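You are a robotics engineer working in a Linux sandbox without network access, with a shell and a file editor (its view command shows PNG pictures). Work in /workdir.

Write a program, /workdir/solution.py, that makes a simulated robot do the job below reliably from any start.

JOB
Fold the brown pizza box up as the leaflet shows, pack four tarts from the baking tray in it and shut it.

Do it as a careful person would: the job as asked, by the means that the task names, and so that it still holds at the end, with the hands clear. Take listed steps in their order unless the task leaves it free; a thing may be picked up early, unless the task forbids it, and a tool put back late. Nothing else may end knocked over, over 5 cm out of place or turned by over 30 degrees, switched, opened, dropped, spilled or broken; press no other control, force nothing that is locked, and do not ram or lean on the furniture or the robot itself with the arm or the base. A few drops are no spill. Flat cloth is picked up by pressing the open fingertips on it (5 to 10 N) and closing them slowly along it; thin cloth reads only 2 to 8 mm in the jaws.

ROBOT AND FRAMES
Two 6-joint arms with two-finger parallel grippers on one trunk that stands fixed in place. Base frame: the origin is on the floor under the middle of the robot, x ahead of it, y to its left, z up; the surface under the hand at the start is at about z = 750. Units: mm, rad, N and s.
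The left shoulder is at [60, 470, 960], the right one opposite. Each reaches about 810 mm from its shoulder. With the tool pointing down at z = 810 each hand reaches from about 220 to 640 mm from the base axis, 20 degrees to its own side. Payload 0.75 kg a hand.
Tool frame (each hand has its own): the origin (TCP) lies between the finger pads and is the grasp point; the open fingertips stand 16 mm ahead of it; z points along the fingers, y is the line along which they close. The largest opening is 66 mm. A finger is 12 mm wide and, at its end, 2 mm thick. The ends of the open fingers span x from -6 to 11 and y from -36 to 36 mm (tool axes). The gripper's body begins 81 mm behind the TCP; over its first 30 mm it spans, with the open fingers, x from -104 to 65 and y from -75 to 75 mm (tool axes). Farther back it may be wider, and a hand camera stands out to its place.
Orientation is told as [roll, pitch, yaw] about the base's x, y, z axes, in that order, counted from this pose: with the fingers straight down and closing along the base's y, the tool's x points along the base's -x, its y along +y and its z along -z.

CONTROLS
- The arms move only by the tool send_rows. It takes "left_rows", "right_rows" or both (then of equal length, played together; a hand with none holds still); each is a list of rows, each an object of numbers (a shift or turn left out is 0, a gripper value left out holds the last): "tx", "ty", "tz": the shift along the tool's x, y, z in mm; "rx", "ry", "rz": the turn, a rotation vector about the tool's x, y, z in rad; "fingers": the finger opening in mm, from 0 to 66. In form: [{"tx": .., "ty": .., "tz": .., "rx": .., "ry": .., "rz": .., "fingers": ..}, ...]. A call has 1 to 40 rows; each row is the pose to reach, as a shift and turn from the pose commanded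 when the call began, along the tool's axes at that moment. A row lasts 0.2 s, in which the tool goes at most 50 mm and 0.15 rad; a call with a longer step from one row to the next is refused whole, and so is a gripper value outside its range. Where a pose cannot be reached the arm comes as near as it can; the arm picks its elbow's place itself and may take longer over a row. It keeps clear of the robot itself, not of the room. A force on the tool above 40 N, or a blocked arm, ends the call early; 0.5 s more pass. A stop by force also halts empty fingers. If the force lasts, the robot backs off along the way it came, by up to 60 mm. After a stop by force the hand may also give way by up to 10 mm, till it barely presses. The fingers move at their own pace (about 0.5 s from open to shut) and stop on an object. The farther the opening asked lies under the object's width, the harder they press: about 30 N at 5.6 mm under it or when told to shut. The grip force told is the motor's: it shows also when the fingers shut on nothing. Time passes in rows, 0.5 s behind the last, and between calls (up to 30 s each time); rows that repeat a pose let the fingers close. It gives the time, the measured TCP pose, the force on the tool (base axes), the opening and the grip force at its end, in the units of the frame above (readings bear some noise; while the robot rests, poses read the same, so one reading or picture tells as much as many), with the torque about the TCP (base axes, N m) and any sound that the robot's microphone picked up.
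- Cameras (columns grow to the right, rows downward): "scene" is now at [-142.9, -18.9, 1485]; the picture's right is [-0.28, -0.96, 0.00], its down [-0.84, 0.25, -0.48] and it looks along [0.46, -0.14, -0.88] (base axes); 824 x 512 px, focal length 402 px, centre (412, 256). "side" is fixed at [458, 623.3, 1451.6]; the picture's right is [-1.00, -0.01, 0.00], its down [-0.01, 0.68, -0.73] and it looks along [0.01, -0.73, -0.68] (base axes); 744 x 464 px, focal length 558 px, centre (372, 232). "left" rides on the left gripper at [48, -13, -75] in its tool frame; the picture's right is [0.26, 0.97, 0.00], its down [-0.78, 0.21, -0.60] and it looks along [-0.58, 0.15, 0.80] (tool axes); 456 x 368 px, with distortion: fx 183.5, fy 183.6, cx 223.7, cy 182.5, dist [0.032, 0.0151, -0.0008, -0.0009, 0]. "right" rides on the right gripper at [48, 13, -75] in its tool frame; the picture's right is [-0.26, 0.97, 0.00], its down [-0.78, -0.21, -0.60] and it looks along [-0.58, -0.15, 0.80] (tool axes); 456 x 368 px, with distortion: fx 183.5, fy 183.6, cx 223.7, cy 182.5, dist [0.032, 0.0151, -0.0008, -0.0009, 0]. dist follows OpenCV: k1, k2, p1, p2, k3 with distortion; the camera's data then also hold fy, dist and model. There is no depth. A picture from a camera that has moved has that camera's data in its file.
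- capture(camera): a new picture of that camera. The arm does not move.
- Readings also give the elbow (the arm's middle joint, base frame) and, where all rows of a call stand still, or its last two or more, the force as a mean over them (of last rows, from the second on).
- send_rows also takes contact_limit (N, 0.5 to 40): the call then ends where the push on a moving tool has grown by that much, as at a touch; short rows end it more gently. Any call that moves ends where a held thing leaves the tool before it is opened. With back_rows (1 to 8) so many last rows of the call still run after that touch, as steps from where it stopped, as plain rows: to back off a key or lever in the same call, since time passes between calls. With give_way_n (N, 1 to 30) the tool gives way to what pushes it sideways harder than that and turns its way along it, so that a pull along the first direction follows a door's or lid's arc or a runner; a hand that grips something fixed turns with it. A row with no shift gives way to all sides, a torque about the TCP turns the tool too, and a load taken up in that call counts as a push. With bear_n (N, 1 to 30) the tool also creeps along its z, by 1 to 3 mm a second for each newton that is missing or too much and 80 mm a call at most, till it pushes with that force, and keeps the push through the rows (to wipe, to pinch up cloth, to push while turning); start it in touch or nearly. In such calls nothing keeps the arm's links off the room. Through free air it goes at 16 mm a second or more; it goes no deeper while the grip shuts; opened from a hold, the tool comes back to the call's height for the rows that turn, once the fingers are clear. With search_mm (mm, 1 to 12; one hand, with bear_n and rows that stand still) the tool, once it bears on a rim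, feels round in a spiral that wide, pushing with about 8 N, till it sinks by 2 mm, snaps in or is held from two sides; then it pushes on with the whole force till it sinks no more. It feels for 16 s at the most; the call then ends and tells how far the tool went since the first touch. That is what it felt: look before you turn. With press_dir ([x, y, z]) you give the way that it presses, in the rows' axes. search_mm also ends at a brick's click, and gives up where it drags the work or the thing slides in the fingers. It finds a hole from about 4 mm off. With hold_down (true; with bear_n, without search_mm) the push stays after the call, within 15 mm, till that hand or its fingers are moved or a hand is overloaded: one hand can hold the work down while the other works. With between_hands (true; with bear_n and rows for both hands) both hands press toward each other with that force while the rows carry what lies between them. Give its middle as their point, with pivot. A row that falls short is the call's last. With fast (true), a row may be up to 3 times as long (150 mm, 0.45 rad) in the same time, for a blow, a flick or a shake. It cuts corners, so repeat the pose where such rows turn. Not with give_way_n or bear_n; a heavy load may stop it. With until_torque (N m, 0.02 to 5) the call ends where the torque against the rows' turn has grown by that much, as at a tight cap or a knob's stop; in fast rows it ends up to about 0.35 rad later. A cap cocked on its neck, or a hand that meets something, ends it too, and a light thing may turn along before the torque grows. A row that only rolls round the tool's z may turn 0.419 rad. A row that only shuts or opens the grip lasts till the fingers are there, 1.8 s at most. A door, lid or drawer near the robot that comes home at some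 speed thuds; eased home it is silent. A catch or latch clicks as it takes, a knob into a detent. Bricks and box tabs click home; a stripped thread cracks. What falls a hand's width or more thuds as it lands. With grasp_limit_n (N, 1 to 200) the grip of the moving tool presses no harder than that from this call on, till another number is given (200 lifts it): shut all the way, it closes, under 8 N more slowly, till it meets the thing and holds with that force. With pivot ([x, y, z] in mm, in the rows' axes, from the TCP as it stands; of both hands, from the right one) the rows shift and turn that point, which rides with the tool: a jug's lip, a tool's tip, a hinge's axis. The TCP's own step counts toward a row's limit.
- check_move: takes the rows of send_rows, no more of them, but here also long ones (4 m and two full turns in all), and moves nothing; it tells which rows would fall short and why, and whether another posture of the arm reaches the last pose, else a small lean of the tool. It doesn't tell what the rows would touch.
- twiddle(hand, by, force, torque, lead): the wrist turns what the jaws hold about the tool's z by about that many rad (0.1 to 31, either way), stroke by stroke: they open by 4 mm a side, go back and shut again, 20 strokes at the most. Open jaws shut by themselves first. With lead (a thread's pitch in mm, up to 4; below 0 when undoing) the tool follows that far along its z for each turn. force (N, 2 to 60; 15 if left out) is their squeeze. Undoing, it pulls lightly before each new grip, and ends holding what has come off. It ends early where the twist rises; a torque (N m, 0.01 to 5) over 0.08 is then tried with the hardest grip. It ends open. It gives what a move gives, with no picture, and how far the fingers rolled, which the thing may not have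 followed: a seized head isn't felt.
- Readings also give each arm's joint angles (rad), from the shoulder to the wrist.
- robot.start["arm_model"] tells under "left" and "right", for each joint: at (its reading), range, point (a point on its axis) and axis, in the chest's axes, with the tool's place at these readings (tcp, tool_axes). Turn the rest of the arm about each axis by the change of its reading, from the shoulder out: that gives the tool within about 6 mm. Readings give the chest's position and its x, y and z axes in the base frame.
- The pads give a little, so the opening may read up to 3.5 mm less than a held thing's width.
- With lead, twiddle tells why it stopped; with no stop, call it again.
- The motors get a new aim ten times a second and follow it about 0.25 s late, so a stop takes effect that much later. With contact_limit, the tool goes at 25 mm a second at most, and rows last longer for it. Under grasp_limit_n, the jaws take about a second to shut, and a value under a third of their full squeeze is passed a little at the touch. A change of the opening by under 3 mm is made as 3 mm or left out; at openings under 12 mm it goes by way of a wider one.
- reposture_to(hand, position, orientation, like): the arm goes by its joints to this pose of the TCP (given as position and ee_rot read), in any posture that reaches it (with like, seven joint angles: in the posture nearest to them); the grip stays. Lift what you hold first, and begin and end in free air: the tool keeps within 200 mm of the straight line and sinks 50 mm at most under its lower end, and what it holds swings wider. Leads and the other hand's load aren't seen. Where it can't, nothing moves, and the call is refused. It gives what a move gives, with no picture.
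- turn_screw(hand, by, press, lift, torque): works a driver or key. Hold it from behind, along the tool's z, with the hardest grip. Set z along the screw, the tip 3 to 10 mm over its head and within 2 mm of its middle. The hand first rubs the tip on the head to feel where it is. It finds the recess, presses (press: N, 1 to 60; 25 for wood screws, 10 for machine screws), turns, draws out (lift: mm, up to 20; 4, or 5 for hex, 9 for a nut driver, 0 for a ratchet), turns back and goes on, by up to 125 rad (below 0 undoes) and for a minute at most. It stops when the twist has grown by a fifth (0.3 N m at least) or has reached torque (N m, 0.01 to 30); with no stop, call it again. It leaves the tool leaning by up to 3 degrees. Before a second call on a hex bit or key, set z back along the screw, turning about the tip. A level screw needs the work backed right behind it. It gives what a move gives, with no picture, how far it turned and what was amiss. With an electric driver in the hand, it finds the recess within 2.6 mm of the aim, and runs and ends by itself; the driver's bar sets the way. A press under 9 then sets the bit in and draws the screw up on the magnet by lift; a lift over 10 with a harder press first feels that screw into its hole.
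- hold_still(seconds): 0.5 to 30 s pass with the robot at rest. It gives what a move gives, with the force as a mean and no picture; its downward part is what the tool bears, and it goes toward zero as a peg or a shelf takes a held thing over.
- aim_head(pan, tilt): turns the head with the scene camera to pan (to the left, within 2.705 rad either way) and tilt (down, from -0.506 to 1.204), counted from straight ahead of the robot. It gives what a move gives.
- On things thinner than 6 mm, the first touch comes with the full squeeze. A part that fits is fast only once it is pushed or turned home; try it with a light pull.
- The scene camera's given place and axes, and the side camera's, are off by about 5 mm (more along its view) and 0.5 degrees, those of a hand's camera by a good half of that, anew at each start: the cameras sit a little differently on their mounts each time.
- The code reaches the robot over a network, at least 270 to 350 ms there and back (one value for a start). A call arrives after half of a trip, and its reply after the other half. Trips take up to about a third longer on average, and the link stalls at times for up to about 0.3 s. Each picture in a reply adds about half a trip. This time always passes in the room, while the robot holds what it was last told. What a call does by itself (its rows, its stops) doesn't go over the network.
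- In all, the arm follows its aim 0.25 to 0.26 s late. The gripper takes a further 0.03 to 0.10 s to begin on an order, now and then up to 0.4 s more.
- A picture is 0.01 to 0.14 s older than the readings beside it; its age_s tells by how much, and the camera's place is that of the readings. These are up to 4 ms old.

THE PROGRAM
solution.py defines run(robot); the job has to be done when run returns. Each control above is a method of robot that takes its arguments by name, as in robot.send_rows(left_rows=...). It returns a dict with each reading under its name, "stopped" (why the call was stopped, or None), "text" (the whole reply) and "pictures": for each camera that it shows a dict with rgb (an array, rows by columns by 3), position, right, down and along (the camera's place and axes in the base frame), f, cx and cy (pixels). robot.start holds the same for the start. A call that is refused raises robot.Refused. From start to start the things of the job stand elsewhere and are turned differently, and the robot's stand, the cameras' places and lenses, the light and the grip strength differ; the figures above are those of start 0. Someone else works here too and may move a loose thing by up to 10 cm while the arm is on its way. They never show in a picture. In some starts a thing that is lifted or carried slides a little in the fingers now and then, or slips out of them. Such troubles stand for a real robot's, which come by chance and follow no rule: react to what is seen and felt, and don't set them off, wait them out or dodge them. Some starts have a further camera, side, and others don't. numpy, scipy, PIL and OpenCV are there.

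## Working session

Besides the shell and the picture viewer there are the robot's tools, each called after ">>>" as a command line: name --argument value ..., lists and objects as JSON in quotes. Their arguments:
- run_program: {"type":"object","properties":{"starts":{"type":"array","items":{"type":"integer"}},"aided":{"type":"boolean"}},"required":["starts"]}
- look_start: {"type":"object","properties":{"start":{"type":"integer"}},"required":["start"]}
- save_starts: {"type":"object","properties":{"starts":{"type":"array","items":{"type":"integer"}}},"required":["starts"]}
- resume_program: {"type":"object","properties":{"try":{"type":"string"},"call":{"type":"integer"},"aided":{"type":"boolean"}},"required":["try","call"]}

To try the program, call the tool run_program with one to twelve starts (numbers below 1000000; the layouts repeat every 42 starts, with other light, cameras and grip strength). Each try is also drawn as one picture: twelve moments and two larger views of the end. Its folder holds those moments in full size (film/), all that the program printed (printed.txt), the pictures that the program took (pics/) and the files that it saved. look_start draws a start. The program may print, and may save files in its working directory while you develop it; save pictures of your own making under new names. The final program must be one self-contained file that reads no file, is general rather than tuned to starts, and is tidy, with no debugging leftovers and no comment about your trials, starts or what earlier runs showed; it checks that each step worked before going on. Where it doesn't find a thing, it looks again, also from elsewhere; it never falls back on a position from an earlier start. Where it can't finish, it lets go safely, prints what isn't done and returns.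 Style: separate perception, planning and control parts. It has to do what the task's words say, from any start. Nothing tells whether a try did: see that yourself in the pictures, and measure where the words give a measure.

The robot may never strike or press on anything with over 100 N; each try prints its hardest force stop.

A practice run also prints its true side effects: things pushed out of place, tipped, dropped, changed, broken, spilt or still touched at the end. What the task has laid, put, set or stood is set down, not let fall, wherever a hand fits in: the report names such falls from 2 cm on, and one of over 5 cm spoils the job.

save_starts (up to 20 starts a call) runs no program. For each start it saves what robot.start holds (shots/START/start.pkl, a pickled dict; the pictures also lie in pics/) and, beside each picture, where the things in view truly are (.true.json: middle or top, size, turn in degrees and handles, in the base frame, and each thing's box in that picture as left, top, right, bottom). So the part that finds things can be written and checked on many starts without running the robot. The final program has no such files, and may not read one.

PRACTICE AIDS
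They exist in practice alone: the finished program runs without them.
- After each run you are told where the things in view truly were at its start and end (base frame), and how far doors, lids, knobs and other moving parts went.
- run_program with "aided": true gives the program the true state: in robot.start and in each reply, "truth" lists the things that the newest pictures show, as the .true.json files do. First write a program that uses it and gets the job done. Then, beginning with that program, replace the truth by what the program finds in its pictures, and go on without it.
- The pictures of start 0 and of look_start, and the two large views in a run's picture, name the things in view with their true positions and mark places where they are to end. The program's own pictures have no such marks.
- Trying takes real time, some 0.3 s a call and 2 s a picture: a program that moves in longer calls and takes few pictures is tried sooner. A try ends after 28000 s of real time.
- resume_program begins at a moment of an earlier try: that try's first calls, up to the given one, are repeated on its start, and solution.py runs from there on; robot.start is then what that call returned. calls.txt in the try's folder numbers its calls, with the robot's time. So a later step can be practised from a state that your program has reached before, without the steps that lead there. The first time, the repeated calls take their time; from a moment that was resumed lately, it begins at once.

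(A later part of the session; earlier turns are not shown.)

```bash
cd /workdir && wc -l src/*.py && cat src/f_job.py
```

```text
  138 src/a_geom.py
   89 src/b_box.py
  380 src/c_see.py
  374 src/d_plan.py
  234 src/e_arm.py
  743 src/f_job.py
 1958 total


# ==========================================================================
# Control: keeping track of the things on the table
# ==========================================================================

class Bench:
    """What is known of the table, the box and the tarts, and the moves and looks that keep it up to date."""
    HEAD_POSES = ((0.0, 0.92), (-0.35, 1.05), (0.35, 1.05))

    def __init__(self, robot):
        self.robot = robot
        self.right, self.left = Arm(robot, 'right'), Arm(robot, 'left')
        self.right.other, self.left.other = self.left, self.right
        self.box, self.shape = shift(420, -240, TABLE), Shape()
        self.guesses, self.guess_doubt = [{}], 0.0
        self.edge, self.station, self.tarts, self.tray_places, self.packed = None, None, [], [], []

    @property
    def folds(self):
        return self.shape.folds

    def angle(self, *names):
        return sum(self.folds.get(name, 0.0) for name in names)

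    def level_box(self):
        return shift(*self.box[:3, 3]) @ turn(z=heading(self.box))

    def lid_stands(self):
        return any(folds.get('back', 0) > 15 for folds in [self.folds] + self.guesses)

    def expect(self, guesses, doubt=10.0):
        """Notes the folds that the coming action may leave; the next look finds out which it did."""
        self.guesses, self.guess_doubt = list(guesses), doubt

    def move(self, arm, tip, fingers=OPEN):
        """Travels to a tip frame of the base frame, over the lid's top where the lid is in the way."""
        def raised(frame):
            frame = shift(z=max(TABLE + OVER_LID - frame[2, 3], 0)) @ frame
            upright = shift(*frame[:3, 3]) @ turn(z=heading(frame @ DOWN)) @ DOWN
            choices = (blend(frame, upright, share) for share in (0, 0.3, 0.6, 1))
            return next((choice for choice in choices if arm.room([choice]) > 0.1), upright)

        ends = [arm.tip(arm.aim), tip]
        if self.lid_stands() and min(apply(inv(self.box), end[:3, 3])[1] for end in ends) < -40:
            for frame in map(raised, ends):
                if min(np.abs(untwist(inv(end) @ frame)).max() for end in ends) > 3:
                    arm.travel(frame, fingers)
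        arm.travel(tip, fingers)

    def park(self, arm):
        tip = arm.tip(arm.aim)
        lifted = shift(z=TABLE + 130 - tip[2, 3]) @ tip
        if tip[2, 3] < TABLE + 120 and arm.room([lifted]) > 0:
            arm.travel(lifted)
        if np.abs(untwist(inv(tip) @ PARKS[arm.name])).max() > 10:
            self.move(arm, PARKS[arm.name])

    def let_go(self, arm):
        """Eases off, opens the fingers a little and backs off along them."""
        tip, width = arm.tip(), min(arm.reading('width') + 22, OPEN)
        arm.laden, arm.trim = False, np.zeros(6)
        if arm.sent is not None and tip[2, 3] < TABLE + OVER_LID - 20:
            away = [step for step in behind(tip, (10, 30, 60)) if arm.solve(step.tip, arm.aim)[1] < 1]
            arm.follow([Step(tip)] * 2 + [Step(tip, width)] * 3 + away)

    def scene_views(self):
        for pan, tilt in self.HEAD_POSES:
            self.robot.aim_head(pan=pan, tilt=tilt)
            yield View(self.robot.capture(camera='scene')['pictures']['scene'])

    def scan(self):
        """Finds the box, the table's edge and the loose tarts from the head."""
        for view in self.scene_views():
            found = [search_box(view, view.frame, self.level_box(), {**self.folds, **guess}, 200, 49)
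                     for guess in (self.guesses[0], self.guesses[-1])[:len(self.guesses)]]
            box, score = max(found, key=lambda each: each[1])
            self.tell('scan %.2f' % score, box)  #D
            if score > 0.35:
                self.box, self.edge = box, self.edge or table_edge(view)
                self.note_tarts(view)
                if self.tarts or self.packed:
                    return
        raise Failure('the box or the tarts were not found')

    def note_tarts(self, view):
        self.tarts = [tart for tart in find_tarts(view, view.frame) if beside_box(self.box, tart)][:4]

    def find_loose_tarts(self):
        for view in self.scene_views():
            self.note_tarts(view)
            if len(self.tarts) + len(self.packed) >= 4:
                return
            self.park(self.right)
        if not self.tarts:
            raise Failure('no more tarts were found')

    def match(self, arm, view, box, spread):
        """The best fit of the box to a hand's picture, starting from this frame; None if it is poor."""
        calibration = arm.calibration
        if spread:
            calibration.expect_box(box, spread, spread / 3)
        seen_at, doubt = calibration.predict(arm.joints())
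        fits = [fit_box(view, seen_at, inv(calibration.mount), doubt, self.shape.guessing(guess, self.guess_doubt))
                for guess in self.guesses]
        fit = max(filter(None, fits), key=lambda f: (f.matched - 4 * f.missed) / (f.matched + f.missed + 20), default=None)
        return fit if fit and fit.matched >= max(25, 1.3 * fit.missed) and fit.surprise < 60 else None

    def look(self, arm, spread=8.0):
        """Measures the box from where the hand is.  It may have slid by spread since the last look."""
        view = arm.picture()
        fit = self.match(arm, view, self.box, spread)
        if fit is None:
            found, _ = search_box(view, arm.camera(), self.level_box(), {**self.folds, **self.guesses[-1]}, 126, 35)
            fit = self.match(arm, view, found, 12)
            self.tell('searched', found)  #D
        if fit is None:
            raise Failure('the box is not where it was expected')
        arm.calibration.update(arm.joints(), fit)
        self.box = arm.box = arm.camera() @ fit.seen_at
        self.shape, self.guesses = fit.shape, [{}]
        return fit  #D

    def hover(self, arm, place, spread=8.0, fingers=OPEN):
        """Goes to a tip frame of the box frame and looks, again if the box has moved."""
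        for _ in range(3):
            self.move(arm, self.box @ place, fingers)
            self.look(arm, spread)
            off = untwist(inv(self.box @ place) @ arm.tip())
            if np.linalg.norm(off[:3]) < 40 and np.linalg.norm(off[3:]) < 12:
                return

    def overview(self, spread=15.0):
        place = HIGH_VIEW if self.lid_stands() else LOW_VIEW
        places = (shift(0, -back) @ place for back in range(0, 200, 40))
        self.hover(self.right, next((p for p in places if self.right.room([self.box @ p]) > 0), place), spread)

    def survey(self, arm):
        """Views of the box at rest from several sides, which calibrate the arm."""
        spread = 20
        for place in SURVEYS[arm.name]:
            if arm.posture(self.box @ place) is not None:
                self.move(arm, self.box @ place)
                self.look(arm, spread)
                spread = 0

    def clear_hands(self):
        for arm in (self.left, self.right):
            self.let_go(arm)
        for arm in (self.left, self.right):
            self.park(arm)

    def flip_for(self, tips):
        """Which way round the right hand has more room along the tip frames that tips(flipped) gives."""
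        return max((False, True), key=lambda flip: min(self.right.room([self.box @ tip for tip in tips(flip)]), 0.5))


# ==========================================================================
# Control: moving the box
# ==========================================================================

def drag(bench, goal):
    """Slides the flat blank with both fingertips pressed on its floor."""
    arm = bench.right
    bench.hover(arm, shift(z=HOVER) @ DRAG_GRIP)
    start = bench.level_box()
    way = (goal - start)[:2, 3] * 1.1
    shares = [0, *np.linspace(0, 1, int(np.linalg.norm(way) / 12) + 2), 1, 1]
    arm.follow(above(start @ DRAG_GRIP, (40, 15, 5))
               + [Step(shift(*way * share) @ start @ DRAG_GRIP, OPEN, downward(9)) for share in shares]
               + above(shift(*way) @ start @ DRAG_GRIP, (5, 30, 70, 110, 110)))
    bench.box = shift(*way * 0.85) @ start
    bench.overview()


def carry(bench, goal):
    """Slides and turns the box by its raised near side."""
    arm = bench.right
    bench.hover(arm, shift(z=HOVER) @ CARRY_GRIP)
    start = bench.level_box()
    arm.follow(above(start @ CARRY_GRIP, (40, 15, 0, 0), 50.0) + [Step(start @ CARRY_GRIP, 0.0)], grasp_limit_n=200)
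    way, angle = (goal - start)[:2, 3], heading(inv(start) @ goal)
    shares = np.linspace(0, 1, int(max(np.linalg.norm(way) / 15, abs(angle) / 4)) + 2)
    bench.box = shift(*way) @ start @ turn(z=angle)
    bench.expect([{'near side': bench.angle('near side')}])
    end = bench.box @ CARRY_GRIP
    arm.follow([Step(shift(*way * share) @ start @ turn(z=angle * share) @ CARRY_GRIP) for share in shares]
               + [Step(end), Step(end, 30.0), Step(end, 30.0)] + above(end, (5, 30)) + above(end, (70, 70), OPEN))
    bench.overview()


def bring(bench, goal, slack):
    """Brings the box to within slack of a frame on the table."""
    for _ in range(4):
        walled = bench.angle('near side') > 65
        if np.linalg.norm((goal - bench.box)[:2, 3]) < slack and (
                not walled or abs(heading(inv(bench.box) @ goal)) < slack / 3):
            return
        (carry if walled else drag)(bench, goal)
    raise Failure('the box does not slide to its place')


# ==========================================================================
# Control: folding the walls
# ==========================================================================

def settle_press(arm, step):
    """Repeats a pressing step till the push is straight down and as strong as it should be."""
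    for _ in range(4):
        if not arm.correct_push(downward(PRESS + 2), 3.5):
            return
        arm.work([step])


def level_tips(arm, plan, roll):
    """Rolls the pressing hand up till its inner fingertip just takes the load off the outer one; returns that roll."""
    rising = False
    for _ in range(16):
        settle_press(arm, plan.step(roll, OPEN))
        inner_bears = -plan.sign * arm.load()[1] > 0.3 * OPEN
        if inner_bears and rising:
            break
        rising = not inner_bears
        roll = max(roll + (0.3 if rising else -1.2), -6)
        arm.work([plan.step(roll, OPEN)])
    return roll


def prise(bench, plan):
    """The first stroke on a flat flap, which gives the outer fingertip only its thickness to hold on to.
    Returns whether the edge was held to the end."""
    arm = bench.right
    arm.work(plan.near(plan.LEVEL))
    arm.true_up()
    arm.work(plan.land(plan.LEVEL), grasp_limit_n=10)
    roll = level_tips(arm, plan, plan.LEVEL)
    arm.work([plan.step(roll, OPEN, press) for press in (19, plan.FIRM, plan.FIRM)])
    arm.grip([OPEN - 4, plan.nip()])
    bench.tips(plan, 'nip %.1f d%d' % (roll, plan.drag))  #D
    plan.anchor(inv(arm.box) @ arm.tip(), arm.reading('width'))
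    arm.work(plan.lift(roll, 4))
    arm.grip([plan.nip() - 8] * 2, grasp_limit_n=15)
    bench.tips(plan, 'regrip'); bench.peek('ns fs top inner front')  #D
    arm.work(plan.lift(4, 27))
    bench.tips(plan, 'lifted'); bench.peek('ns fs top inner front')  #D
    held = arm.reading('grasp_force') > 3
    arm.work(plan.release(arm.reading('width')))
    return held


def pinch(bench, plan):
    """One stroke that folds a raised flap farther."""
    arm, roll = bench.right, -0.5
    arm.work(plan.near(roll))
    arm.true_up()
    arm.work(plan.land(roll), grasp_limit_n=12 if plan.angle < 40 else 16)
    settle_press(arm, plan.step(roll, OPEN))
    if plan.angle < 40:
        arm.grip([OPEN - 4, plan.nip()])
        bench.tips(plan, 'nip d%d' % plan.drag)  #D
        plan.anchor(inv(arm.box) @ arm.tip(), arm.reading('width'))
    arm.work(plan.fold(roll), bear_n=PRESS)
    bench.tips(plan, 'swept %.0f' % plan.reached); bench.peek()  #D
    if plan.reached >= plan.goal:
        arm.wait(6)
    arm.work(plan.release(arm.reading('width')))


def crease(bench, name, station):
    """Folds a flap that lies on the table till it rests at its angle, or nearly so after two full sweeps.
    After a stroke that gained nothing, the next one drags with another force."""
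    flap, corner = FLAPS[name], 6.0 * (name == 'front wall')
    sweeps, misses, lifted = 0, 0, False

    def angle():
        return max(bench.angle(*flap.hinges), 0)

    def plan():
        flipped = bench.flip_for(lambda flip: Pinch(flap, flip, angle() + corner).rolls())
        return Pinch(flap, flipped, angle() + corner, DRAGS[misses % len(DRAGS)])

    for _ in range(20):
        if angle() >= flap.rest * (0.88 if sweeps > 1 else 1):
            return
        bring(bench, station(), 25 if name == 'near side' else 50)
        bench.hover(bench.right, plan().above(HOVER + 3 * corner))
        stroke, before = plan(), angle()
        bench.expect([folded(flap, before)])
        if before < 7 and not lifted:
            lifted = prise(bench, stroke)
        else:
            lifted = False
            pinch(bench, stroke)
        sweeps += stroke.reached >= flap.goal
        bench.expect(folded(flap, rest) for rest in np.linspace(before, rest_after(stroke.reached), 4))
        bench.overview()
        misses += not lifted and angle() < before + 4
    raise Failure(f'the {name} does not stay up')


def twist_ear(bench, name, goal=150.0):
    """Takes an ear by its faces, twists it past its place, and lets go where it comes to rest."""
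    def grip(angle):
        return ear_grip(name, {**bench.folds, name: angle})

    arm, start, rest = bench.right, bench.angle(name), rest_after(goal)
    bench.move(arm, arm.box @ shift(z=45) @ grip(start), 44.0)
    bench.expect({name: angle} for angle in (start, 45, rest))
    arm.work(above(grip(start), (20, 5, 0, 0)) + [Step(grip(start), 0.0)], grasp_limit_n=20)
    arm.work([Step(grip(angle)) for angle in np.linspace(start, goal, 20)[1:]])
    bench.tell('twisted'); bench.peek()  #D
    arm.wait(4)
    held = arm.reading('width') > 1
    arm.work([Step(grip(angle)) for angle in np.linspace(goal, rest, 8)[1:]] + [Step(grip(rest), 24.0)] * 2
             + above(grip(rest), (10,)) + above(grip(rest), (30, 55), OPEN))
    if held:
        bench.expect(({name: angle} for angle in (start, rest - 3)), 2)
    bench.overview()


def pin_down(arm):
    """Pins the box's floor to the table with shut fingertips."""
    arm.travel(arm.box @ shift(z=80) @ PIN, 0.0)
    arm.work(above(PIN, (40, 18, 9, 7)))
    arm.true_up()
    arm.work(above(PIN, (4, 1)) + pressing(PIN, (5, 10, PRESS)))
    settle_press(arm, *pressing(PIN, [PRESS]))


def turn_over(bench):
    """While the right hand pins the box, the left raises the front wall and hooks the inner wall down."""
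    left, right = bench.left, bench.right
    bench.hover(left, RollOver(bench.folds).approach()[0].tip, 0)
< truncated lines 342-385 >
...s on the wall's ridge till the tabs click into their slots, and then till they are home."""
    left, right = bench.left, bench.right
    bench.expect([WALL_LOCKED | {'top': 58, 'inner': 122}], 2)
    bench.look(left)
    bench.expect([WALL_SPRUNG, WALL_LOCKED], 3)
    left.travel(left.box @ shift(z=35) @ RIDGE, 0.0)
    left.work(above(RIDGE, (20, 12, 10, 10)))
    left.true_up()
    left.work(above(RIDGE, (5, 2)))
    right.work(pressing(astride(10, 25).tip, (4, 8, 11, 11)))
    left.clicked, force = False, 6.0
    for _ in range(30):
        left.work(pressing(RIDGE, [force] * 4))
        bench.tell('ridge %d' % force, arm=left)  #D
        if left.clicked:
            break
        force += np.clip(0.5 * (HARDEST_PRESS - left.load()[0]), 0, 5)
    bench.tell('right'); bench.peek('front top inner')  #D
    right.work([astride(24, 25)] * 3)
    left.wait(12)
    bench.peek('front top inner')  #D
    left.work(pressing(RIDGE, (10, 0)) + above(RIDGE, (10, 30, 60, 90)))
    right.work([astride(40, height, 15) for height in (35, 55, 80, 105)])


# ==========================================================================
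# Control: folding the lid
# ==========================================================================

def tip_back(bench):
    """Creases the back wall by tipping the box onto it.  A firmer grip would work the front wall's tabs loose."""
    arm = bench.right
    bench.hover(arm, shift(z=60) @ FRONT_GRIP)
    arm.work(above(FRONT_GRIP, (40, 15, 0, 0), 40.0) + [Step(FRONT_GRIP, 0.0)] * 2, grasp_limit_n=7)
    bench.expect({'back': angle, 'lid': -4} for angle in (0, 25, 35, 45))
    arm.work(tipping(np.linspace(0, 96, 19)))
    bench.tell('tipped'); bench.peek('back lid front top inner')  #D
    arm.wait(4)
    arm.work(tipping(np.linspace(96, 0, 19)) + tipping([0]) + [Step(FRONT_GRIP, 40.0)] * 2
             + above(FRONT_GRIP, (25, 60), OPEN))
    bench.overview()


def hold_box(bench):
    """The left hand takes the box by its near side."""
    arm, shape = bench.left, bench.shape
    bench.hover(arm, shift(0, 40, 70) @ SIDE_GRIP @ shift(z=-40), 12)
    bench.hover(arm, SIDE_GRIP @ shift(z=-60), 0)
    arm.work(behind(SIDE_GRIP, (45, 30, 30), 36.0))
    arm.true_up()
    arm.work(behind(SIDE_GRIP, (15, 5, 0, 0)) + [Step(SIDE_GRIP, 0.0)] * 2, grasp_limit_n=200)
    bench.tell('held', arm=arm)  #D
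    bench.shape = shape
    bench.overview(6)


def stand_lid(bench):
    """Takes the lid by its end and bends it up till it stands."""
    def grips(flip, way, radius=-18):
        return [tab_grip(TWISTS['flap'][0], flip, folds, radius) for folds in way]

    arm = bench.right
    flipped = bench.flip_for(lambda flip: grips(flip, between(bench.folds, LID_BENT, 12)))
    bench.hover(arm, grips(flipped, [bench.folds], 85)[0], 3)
    up = grips(flipped, between(bench.folds, LID_BENT, 16))
    down = grips(flipped, between(bench.folds | LID_BENT, LID_STANDING, 8))
    bench.expect([{}, {'back': 40, 'lid': 20}, LID_STANDING])
    arm.work(behind(up[0], (78, 48, 18, 0, 0), OPEN) + [Step(up[0], 0.0)] * 2, grasp_limit_n=15)
    arm.work([Step(tip) for tip in up])
    bench.tell('bent'); bench.peek('back lid')  #D
    arm.wait(4)
    arm.work([Step(tip) for tip in down]
             + [Step(down[-1], OPEN)] * 2 + behind(down[-1], (28, 58, 88)))
    bench.overview(6)


def twist_tab(bench, name):
    """Takes a wing or the flap by its faces, twists it past its place, and lets go where it comes to rest."""
    def room(choice):
        out, _ = twisting(*choice, bench.folds)
        return min(arm.room([bench.box @ tip for tip in [out[0] @ shift(z=-45)] + out[::3] + out[-1:]]), 0.1)

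    arm = bench.right
    how, flipped = max(((how, flip) for how in TWISTS[name] for flip in (False, True)), key=room)
    bench.hover(arm, tab_grip(how, flipped, bench.folds) @ shift(z=-45), 3)
    out, back = twisting(how, flipped, bench.folds)
    bench.expect({name: angle} for angle in (bench.angle(name), 50, rest_after(how.goal)))
    arm.work(behind(out[0], (38, 30, 30), OPEN))
    arm.true_up()
    arm.work(behind(out[0], (15, 0, 0)) + [Step(out[0], 0.0)] * 2, grasp_limit_n=22)
    arm.work([Step(tip) for tip in out + out[-1:]])
    bench.tell('twisted'); bench.peek('back lid flap fw nw top')  #D
    arm.wait(4)
    arm.work([Step(tip) for tip in back] + behind(back[-1], (0, 0), 30.0) + behind(back[-1], (12, 25))
             + behind(back[-1], (45,), OPEN))
    bench.overview(6)


# ==========================================================================
# Control: the tarts
# ==========================================================================

TART_GRIP_FORCE, UPRIGHT_REACH, RIGHT_REACH = 4.0, 565.0, 612.0


def pick(bench, arm, tart, lean):
    """Finds a tart near where it was seen and takes it up."""
    def grip():
        return tart_grip(tart, arm.bearing(tart), lean)

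    for height in (85, 50, 50):
        bench.move(arm, grip() @ shift(z=-height))
        view = arm.picture()
        seen = [each for each in find_tarts(view, arm.camera()) if beside_box(bench.box, each)]
        near = min(seen, key=lambda each: np.linalg.norm(each - tart), default=None)
        if near is None or np.linalg.norm(near - tart) > 45:
            raise Failure('a tart is not where it was seen')
        last, tart = tart, fit_tart(view, arm.camera(), near)
        bench.tell_tart(arm, near, tart)  #D
        if tart is None:
            raise Failure('a tart\'s rim is unclear')
        if height < 85 and np.linalg.norm(tart - last) < 12:
            break
    arm.follow(behind(grip(), (35, 24, 24)))
    arm.true_up()
    arm.follow(behind(grip(), (12, 3, 0, 0)))
    arm.grip([0.0] * 3, grasp_limit_n=TART_GRIP_FORCE)
    bench.tell('gripped', arm=arm)  #D
    if not 1.4 * TART_RADIUS < arm.reading('width') < 2.3 * TART_RADIUS:
        raise Failure('the fingers missed a tart')
    arm.laden = True
    arm.follow(above(grip(), (5, 15, TABLE + TART_CARRIED - tart[2])))


def put(arm, way):
    """Carries the tart through these tip frames, sets it down at the last and leaves it."""
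    steps = [step for a, b in zip([arm.tip(arm.aim)] + way, way[:-1]) for step in straight(a, b)]
    arm.follow(steps + straight(way[-2], shift(z=8) @ way[-1], pace=10) + above(way[-1], (8, 8)))
    if arm.reading('width') < 1.4 * TART_RADIUS:
        raise Failure('a tart slipped from the fingers')
    arm.true_up()
    arm.follow(above(way[-1], (4, 1, 0, 0)))
    arm.laden, width = False, min(arm.reading('width') + 12, OPEN)
    arm.follow(behind(way[-1], (0, 0, 0), width) + behind(way[-1], (8, 20, 45, 80)))


def hand_over(bench, tart):
    """The left hand brings a tart to where the right one reaches it."""
    left, right = bench.left, bench.right

    def reaches(arm, middle, lean):
        grip = tart_grip(middle, arm.bearing(middle), lean)
        return arm.room([grip, grip @ shift(z=-85), shift(z=35) @ grip]) > 0.1

    places = [place for place in handover_places(bench.box, bench.edge, bench.tray_places, bench.tarts)
              if right.distance(place) < RIGHT_REACH - 15]
    choices = ((lean, place) for lean in (25, 35, 12) if reaches(left, tart, lean)
               for place in places[:12] if reaches(left, place, lean))
    lean, place = next(choices, (None, None))
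    if place is None:
        raise Failure('a tart is out of reach')
    pick(bench, left, tart, lean)
    end = tart_grip(place, left.bearing(place), lean)
    put(left, [shift(z=TABLE + TART_CARRIED - place[2]) @ end, end])
    bench.park(left)
    return place


def pack(bench, tart):
    """The right hand sets a tart in the box and checks that it is there."""
    arm = bench.right
    x, y = free_place(bench.packed)
    yaw = 45 if x < 0 or y > 0 else 135
    pick(bench, arm, tart, max(arm.distance(tart) - UPRIGHT_REACH, 0) / 3.5)
    way = [tart_grip(middle, yaw) for middle in ((x, 150, TART_CARRIED), (x, 135, TART_OVER_WALL),
                                                 (x, min(y, 45), TART_OVER_WALL), (x, y, TART_IN_BOX))]
    put(arm, [arm.box @ tip for tip in way])
    count_packed(bench)


def count_packed(bench):
    """Looks into the box, which also refreshes its place."""
    arm = bench.right
    bench.hover(arm, PACKING_VIEW)
    view = arm.picture()
    tarts = [tart for tart in find_tarts(view, arm.camera()) if in_box(arm.box, tart)]
    bench.packed = [apply(inv(arm.box), tart) for tart in tarts]
    bench.tell_packed()  #D


# ==========================================================================
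# Control: shutting
# ==========================================================================

def shut_lid(bench):
    """The right hand levers the lid down while the left one stops the box and then guides the flap in."""
    left, right = bench.left, bench.right
    shape = bench.shape
    bench.hover(left, horn(150, 90).tip, 10, 0.0)
    left.work([horn(125, 60), horn(110, 38), horn(104, 32), horn(104, 32)])
    left.true_up()
    left.work([horn(y, 32) for y in (99, 95, 93, 93)])
    bench.shape = shape
    bench.overview(6)
    flipped = bench.flip_for(lambda flip: [step.tip for step in lowering(flip, bench.folds)])
    steps = lowering(flipped, bench.folds)
    bench.move(right, right.box @ shift(0, -55, 60) @ steps[0].tip)
    right.work([Step(shift(0, -5 - 0.8 * rise, rise) @ steps[0].tip) for rise in (40, 20, 0, 0)])
    right.true_up()
    sprung = [{'back': 46, 'lid': 40}, {'back': 60, 'lid': 55}, {'back': 80, 'lid': 70}]
    bench.expect(sprung)
    right.work(steps)
    bench.tell('lowered'); bench.peek('back lid flap fw nw top', 'left')  #D
    left.work([horn(102, 32), horn(120, 38), horn(145, 60), horn(150, 90), horn(150, 90)])
    bench.expect([HALF_SHUT])
    bench.look(left, 5)
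    bench.expect(sprung + [SHUT])
    height = apply(panel_frames(bench.folds)['flap'], (0, -350, 0))[2] - 6
    left.work([horn(y, height) for y in (135, 120, 112, 112)])
    left.true_up()
    left.work(guiding(height))
    bench.tell('guided', arm=left); bench.peek('back lid flap fw nw top', 'left')  #D
    right.work(lid_press(flipped, 76, 4) + lid_press(flipped, 80, 6) + lid_press(flipped, 82, 9) * 2)
    bench.tell('tucked'); bench.peek('back lid flap fw nw top', 'left')  #D
    left.work([horn(y, z) for y, z in ((78, 57), (84, 59), (95, 62), (120, 75), (150, 90))])
    right.work(lid_press(flipped, 86, 5) + lid_press(flipped, 90, 6) + lid_press(flipped, 90, 9) * 2)
    bench.tell('home')  #D
    end = on_lid(flipped, 90, 90, 18, 0)
    right.work([Step(shift(0, y, z) @ end) for y, z in ((0, 3), (-3, 10), (-12, 30), (-30, 70), (-40, 120))])
    right.wait(5)
    bench.look(left, 5)


# ==========================================================================
# The job
# ==========================================================================

def repeat(action, done, trouble, times=3):
    for _ in range(times):
        if done():
            return
        action()
    if not done():
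        raise Failure(trouble)


def find_things(bench):
    for arm in (bench.left, bench.right):
        bench.park(arm)
    bench.scan()
    bench.survey(bench.right)


def fold_sides(bench):
    crease(bench, 'near side', lambda: first_station(bench.box, bench.edge))
    bring(bench, folding_station(bench.edge, bench.tarts), 25)
    crease(bench, 'far side', lambda: folding_station(bench.edge, bench.tarts))


def fold_ears(bench):
    def twist(name):
        bring(bench, folding_station(bench.edge, bench.tarts), 50)
        twist_ear(bench, name)

    for ear in EARS:
        repeat(lambda: twist(ear), lambda: bench.angle(ear) > 70, f'the {ear} does not stay in')


def crease_front(bench):
    for name in ('inner wall', 'front wall'):
        crease(bench, name, lambda: folding_station(bench.edge, bench.tarts))


def roll_front(bench):
    def roll():
        bring(bench, bench.station, 15)
        bench.survey(bench.left)
        turn_over(bench)
        squeeze_wall(bench)
        lock_wall(bench)
        bench.park(bench.left)
        bench.overview()

    if bench.station is None:
        bench.find_loose_tarts()
        bench.station = shared_station(bench.edge, bench.tarts)
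    repeat(roll, lambda: bench.angle('front') > 80, 'the front wall does not stay locked')


def raise_back(bench):
    def tip():
        bring(bench, bench.station, 25)
        tip_back(bench)

    repeat(tip, lambda: bench.angle('back') > 22, 'the back wall does not stay up')
    bench.expect([WALL_SPRUNG, WALL_LOCKED], 3)
    bench.hover(bench.right, PACKING_VIEW)
    roll_front(bench)


def fold_lid(bench):
    bring(bench, bench.station, 25)
    hold_box(bench)
    repeat(lambda: stand_lid(bench), lambda: bench.angle('back', 'lid') > 68, 'the lid does not stand')
    for name, least in LEAST_REST.items():
        repeat(lambda: twist_tab(bench, name), lambda: bench.angle(name) > least, f'the {name} does not stay in', 4)
    bench.let_go(bench.left)
    bench.park(bench.left)


def pack_tarts(bench):
    right = bench.right
    count_packed(bench)
    for _ in range(8):
        if len(bench.packed) >= 4:
            return
        bench.find_loose_tarts()
        bench.tray_places = bench.tray_places or bench.tarts
        tart = min(bench.tarts, key=right.distance)
        if right.distance(tart) > RIGHT_REACH:
            tart = hand_over(bench, tart)
        pack(bench, tart)
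    raise Failure('the tarts do not stay in the box')


def shut_box(bench):
    def shut():
        bring(bench, bench.station, 25)
        shut_lid(bench)

    repeat(shut, lambda: bench.angle('back', 'lid') > 174, 'the lid does not stay shut')
    for arm in (bench.left, bench.right):
        bench.park(arm)


STAGES = [('finding the box', find_things), ('folding the sides', fold_sides), ('folding the ears', fold_ears),
          ('creasing the front wall', crease_front), ('rolling the front wall over', roll_front),
          ('raising the back wall', raise_back), ('folding the lid', fold_lid),
          ('packing the tarts', pack_tarts), ('shutting the box', shut_box)]
TRIES = 4


def carry_out(bench, stage):
    """Does one stage; after a trouble it lets go, looks afresh and goes on.  Returns the last trouble, if any."""
    trouble = None
    for _ in range(TRIES):
        try:
            if trouble:
                bench.clear_hands()
                bench.scan()
                bench.overview(20)
            return stage(bench)
        except (Failure, bench.robot.Refused) as error:
            trouble = error
            bench.tell_trouble(error)  #D
    return trouble


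def run(robot):
    bench = Bench(robot)
    for number, (_, stage) in enumerate(STAGES):
        trouble = carry_out(bench, stage)
        if trouble:
            carry_out(bench, Bench.clear_hands)
            print(f'Stopped because {trouble}. Not done: ' + ', '.join(name for name, _ in STAGES[number:]) + '.')
            return
    print('The box is folded, packed with four tarts and shut.')
```

```bash
cd /workdir && sed -n 335,392p src/f_job.py && cat src/e_arm.py
```

```text
    pin_down(right)
    bench.look(left)
    plan = RollOver(bench.folds)
    bench.expect([{}, WALL_SPRUNG], 6)
    left.work(plan.approach())
    left.true_up()
    left.work(plan.raise_wall())
    left.hold_to(plan.raise_wall()[-1])
    bench.tell('raised', arm=left); bench.peek('front top inner ffe nfe')  #D
    left.work(plan.reach_over())
    for shares in ((0, 0.5), (0.5, 1)):
        left.work(plan.turn_over(*shares))
        bench.tell('turning', arm=left)  #D
        left.hold_to(plan.wall_turn(shares[1]), 3)
        bench.tell('turned', arm=left); bench.peek('front top inner ffe nfe', 'left')  #D
    left.grip([plan.wall_turn(1).fingers - 7] * 2)
    bench.tell('hooked', arm=left); bench.peek('front top inner ffe nfe', 'left')  #D
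    right.work(above(PIN, (2, 10, 40, 80)))
    bench.tell('unpinned', arm=left); bench.peek('front top inner ffe nfe')  #D


def squeeze_wall(bench):
    """The right hand takes over from the left and holds the inner wall lightly against the front wall."""
    left, right = bench.left, bench.right
    right.travel(right.box @ astride(56, 95, 23).tip, 56.0)
    right.work([astride(56, height, 23) for height in (80, 68, 68)])
    right.true_up()
    right.work([astride(56, height, 23) for height in (55, 45, 36, 29, 25, 25)]
               + [astride(33 + gap, 25, gap) for gap in (16, 9, 3)], grasp_limit_n=18)
    bench.tell('astride'); bench.peek('front top inner ffe nfe')  #D
    right.work([astride(width, 25, gap) for width, gap in ((30, 1), (25, 0), (20, 0), (15, 0), (11, 0))]
               + [astride(10, 25)._replace(fingers=0.0)] * 2)
    bench.tell('squeezed'); bench.peek('front top inner ffe nfe')  #D
    left.follow(RollOver.release(left.tip(left.aim)))
    right.grip([14.0] * 2)
    right.grip([0.0] * 3, grasp_limit_n=6)
    bench.tell('pinched'); bench.peek('front top inner ffe nfe')  #D
    if right.reading('width') > 14:
        raise Failure('the inner wall does not lie against the front wall')


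def lock_wall(bench):
    """The left hand presses on the wall's ridge till the tabs click into their slots, and then till they are home."""
    left, right = bench.left, bench.right
    bench.expect([WALL_LOCKED | {'top': 58, 'inner': 122}], 2)
    bench.look(left)
    bench.expect([WALL_SPRUNG, WALL_LOCKED], 3)
    left.travel(left.box @ shift(z=35) @ RIDGE, 0.0)
    left.work(above(RIDGE, (20, 12, 10, 10)))
    left.true_up()
    left.work(above(RIDGE, (5, 2)))
    right.work(pressing(astride(10, 25).tip, (4, 8, 11, 11)))
    left.clicked, force = False, 6.0
    for _ in range(30):
        left.work(pressing(RIDGE, [force] * 4))
        bench.tell('ridge %d' % force, arm=left)  #D
        if left.clicked:
            break


# ==========================================================================
# Control: one arm
# ==========================================================================

class Failure(Exception):
    """A step that could not be done."""


class Arm:
    """Moves the fingertips to true poses, with the joints' lag and give allowed for."""
    STIFFNESS = np.array([80.0, 270, 230, 55, 80, 10])
    ROW_SHIFT, ROW_TURN = 42.0, 7.5

    def __init__(self, robot, name):
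        self.robot, self.name, self.reply = robot, name, robot.start
        self.chain = Chain(robot.start['arm_model'][name], np.array(robot.start['chest position']))
        stated = inv(self.read_pose()) @ View(robot.start['pictures'][name]).frame
        self.stated_mount = stated
        self.calibration = Calibration(self.chain, stated)
        self.way = np.zeros(6)
        self.aim = self.joints()
        self.trim = np.zeros(6)
        self.sent, self.in_step, self.other = None, False, None
        self.box, self.clicked, self.laden = None, False, False

    def reading(self, key):
        return self.reply[f'{self.name}_{key}']

    def read_pose(self):
        rotation = Rotation.from_euler('xyz', self.reading('ee_rot')).as_matrix()
        return pose(rotation @ DOWN[:3, :3], self.reading('position'))

    def joints(self):
        return self.chain.solve(self.read_pose(), np.array(self.reading('joint angles'))[Chain.USED])[0]

    def tip(self, joints=None):
        return self.calibration.tool(self.joints() if joints is None else joints) @ TIP

    def camera(self):
        return self.calibration.tool(self.joints()) @ self.calibration.mount

    def bearing(self, point):
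        return math.degrees(math.atan2(*(point - self.chain.shoulder)[1::-1]))

    def distance(self, point):
        return np.linalg.norm((point - self.chain.shoulder)[:2])

    def picture(self):
        view = View(self.robot.capture(camera=self.name)['pictures'][self.name])
        if self.calibration.mount is self.stated_mount and self.reading('width') > OPEN - 1:
            mount = find_mount(view, self.stated_mount)
            self.calibration.mount = self.stated_mount if mount is None else mount
        view.mask_fingers(self.calibration.mount, self.reading('width'))
        return view

    def solve(self, tip, near):
        return self.calibration.joints(tip @ inv(TIP), near)

    def posture(self, tip):
        """The elbow-up joints for a tip frame, with the wrist's roll nearest to its middle; None if out of reach."""
        bearing = math.radians(self.bearing(tip[:3, 3]))
        roll = (bearing - math.radians(heading(tip @ DOWN)) + math.pi) % (2 * math.pi) - math.pi
        side = np.sign(self.chain.axes[0, 2])
        joints, miss = self.solve(tip, np.array([side * bearing, 0.5, 1.5, 0, 1.2, side * roll]))
        low, high = self.chain.limits.T
        return joints if miss < 0.5 and joints[2] > 0.4 and (joints > low + 0.05).all() and (
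            joints < high - 0.05).all() else None

    def room(self, tips):
        """The least distance, in rad, from a joint's end or from the straight wrist along these tip frames."""
        joints, least = self.posture(tips[0]), np.inf
        if joints is None:
            return -np.inf
        for tip in tips:
            joints, miss = self.solve(tip, joints)
            low, high = self.chain.limits.T
            least = min(least, *(joints - low), *(high - joints), joints[2] - 0.3, joints[4] - 0.15, 1 - miss)
        return least

    def lag(self, joints, give):
        """How far the command must lead the joints for their weight and for their friction, which grows with the load."""
        tool = self.chain.frame(joints)
        lever = self.distance(tool[:3, 3] - 150 * tool[:3, 2])
        sag = np.array([0, 0.041 * lever, 5.5, 0.5, 1, 0])
        friction = np.array([3, 3.5, 2.5, 4.5, 4, 5]) + np.array([0, 0.48, 0.5, 0, 0, 0]) * np.abs(sag - 1000 * give)
        return (self.way * friction - sag) / 1000

    def tip_jacobian(self, joints, lever=0.0):
        tool, jacobian = self.chain.forward(joints)
        return jacobian[:3] + np.cross(jacobian[3:].T, tool[:3, :3] @ (TIP[:3, 3] + (0, lever, 0))).T

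    def give(self, joints, force, lever=0.0):
        """How far the joints give when the fingertips push with this force."""
        return self.tip_jacobian(joints, lever).T @ force / 1000 / self.STIFFNESS

    def command(self, joints, step):
        """The pose to send so that the joints come to these angles and the tips press as asked."""
        self.way = np.clip(self.way + (joints - self.aim) / 0.002, -1, 1)
        self.aim = joints
        give = self.give(joints, step.push, step.lever)
        return self.chain.frame(joints + self.trim + self.lag(joints, give) + give)

    def settle(self):
        """In free air, gives the arm an absolute command, from which rows can be counted."""
        self.command_absolutely(self.command(self.joints(), Step(None)))

    def command_absolutely(self, target):
        """Beside the other hand this may be refused; then rows lead there from the command that the pose suggests."""
        angles = Rotation.from_matrix((target @ DOWN)[:3, :3]).as_euler('xyz')
        try:
            self.reply = self.robot.reposture_to(hand=self.name, position=target[:3, 3].tolist(),
                                                 orientation=angles.tolist())
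            self.sent, self.in_step = target, True
        except self.robot.Refused:
            joints = self.joints()
            give = self.give(joints, -np.array(self.reading('force')))
            self.sent, self.in_step = self.chain.frame(joints + self.lag(joints, give) + give), False
            print('   REFUSED', self.name, f0((target - self.sent)[:3, 3]))  #D
            self.send([(target, None)], {})

    def true_up(self):
        """In free air, adds to the next commands what the joints fell short by."""
        short = np.clip(self.aim - self.joints(), -0.015, 0.015)
        self.way = np.clip(self.way + short / 0.002 * (self.way * short > 0), -1, 1)
        self.trim = self.trim + short

    def hold_to(self, step, slack=2.0):
        """Repeats a step, each time with what the joints fell short by, till the tips are there."""
        for _ in range(4):
            if np.linalg.norm((self.tip() - self.box @ step.tip)[:3, 3]) < slack:
                break
            self.true_up()
            self.work([step] * 2)

    def correct_push(self, force, slack):
        """In contact, adds to the next commands what the push lacks of this force; False if that is within slack."""
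        lacking = force + np.array(self.reading('force'))
        if np.linalg.norm(lacking) < slack:
            return False
        self.trim = self.trim + self.give(self.aim, 0.8 * lacking)
        return True

    def load(self):
        """The upward force on the fingertips, and where it acts along the tool's y."""
        axes, force = self.tip()[:3, :3], np.array(self.reading('force'))
        torque = np.array(self.reading('ft_torque')) * 1000 - np.cross(axes @ TIP[:3, 3], force)
        return force[2], -torque @ axes[:, 0] / max(force[2], 3)

    def follow(self, steps, **options):
        """Runs the steps; where the grip merely lost what it pinched, it goes on with the rest."""
        rows = []
        for step in steps:
            joints, miss = self.solve(step.tip, self.aim)
            if miss > 2:
                raise Failure(f'a pose is out of the {self.name} arm\'s reach')
            target = self.command(joints, step)
            rows += [(target, step.fingers)]
        while rows:
            rows = self.send(rows, options)

    def work(self, steps, **options):
        """Runs steps that are given in the frame of the box, as this arm's camera last saw it."""
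        self.follow([step._replace(tip=self.box @ step.tip, push=self.box[:3, :3] @ step.push) for step in steps],
                    **options)

    def send(self, rows, options):
        """Sends the first rows in one call and returns those that are still to do."""
        spread, last = [], self.sent
        for target, fingers in rows:
            change = untwist(inv(last) @ target)
            count = math.ceil(max(np.linalg.norm(change[:3]) / 48, np.linalg.norm(change[3:]) / 8.4, 1e-6))
            spread += [(blend(last, target, (i + 1) / count), fingers) for i in range(count)]
            last = target
        now = spread[:40]
        message = []
        for target, fingers in now:
            change = untwist(inv(self.sent) @ target)
            row = dict(zip(('tx', 'ty', 'tz', 'rx', 'ry', 'rz'), [*change[:3], *np.radians(change[3:])]))
            message.append({**row, **({} if fingers is None else {'fingers': np.clip(fingers, 0, OPEN)})})
        message = [{key: float(value) for key, value in row.items()} for row in message]
        if 'bear_n' in options:
            way = unit(self.tip_jacobian(self.aim) @ self.give(self.aim, downward(1.0)))
            options = {**options, 'press_dir': (way @ self.sent[:3, :3]).tolist(), 'bear_n': -options['bear_n'] * way[2]}
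            self.in_step = False
        self.reply = self.robot.send_rows(**{self.name + '_rows': message}, **options)
        self.clicked = self.clicked or 'click' in self.reply['text']
        reason = self.reply['stopped'] or ('out of reach' in self.reply['text'] and 'short of its goal')
        if not reason:
            self.sent = now[-1][0]
            return spread[40:]
        print('   STOP', self.robot.n, reason[:70], self.reading('force'))  #D
        self.sent, self.in_step = self.read_pose(), False
        if self.other.sent is not None:
            self.other.reply = self.reply
            self.other.command_absolutely(self.other.sent)
        if self.laden or 'left the tool' not in reason:
            self.aim = self.joints()
            raise Failure(f'the {self.name} arm was {reason}')
        done = int(reason.split('row')[1].split()[0])
        if 'bear_n' not in options:
            self.command_absolutely(now[done - 1][0])
        return spread[min(done, len(spread) - 1):]

    def route(self, tip, fingers=None):
        """Steps along the straight line to a tip frame, turning the way that the wrist allows."""
        goal = self.posture(tip)
        if goal is None:
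            raise Failure(f'a pose is out of the {self.name} arm\'s reach')
        begin, start = self.aim, self.tip(self.aim)
        turns = [self.tip(begin + share * (goal - begin)) for share in np.linspace(0, 1, 9)]
        angle = sum(np.linalg.norm(untwist(inv(a) @ b)[3:]) for a, b in zip(turns, turns[1:]))
        count = math.ceil(max(np.linalg.norm(tip[:3, 3] - start[:3, 3]) / self.ROW_SHIFT, angle / self.ROW_TURN, 1))
        steps = []
        for share in np.arange(1, count + 1) / count:
            frame = self.tip(begin + share * (goal - begin))
            frame[:3, 3] = start[:3, 3] + share * (tip[:3, 3] - start[:3, 3])
            steps.append(Step(frame, fingers))
        return steps + steps[-1:]

    def travel(self, tip, fingers=None):
        self.trim = np.zeros(6)
        if self.sent is None or not self.in_step:
            self.settle()
        self.follow(self.route(tip, fingers))

    def grip(self, widths, **options):
        rows = [(self.sent, width) for width in widths]
        while rows:
            rows = self.send(rows, options)

    def wait(self, seconds):
        self.reply = self.robot.hold_still(seconds=seconds)
```

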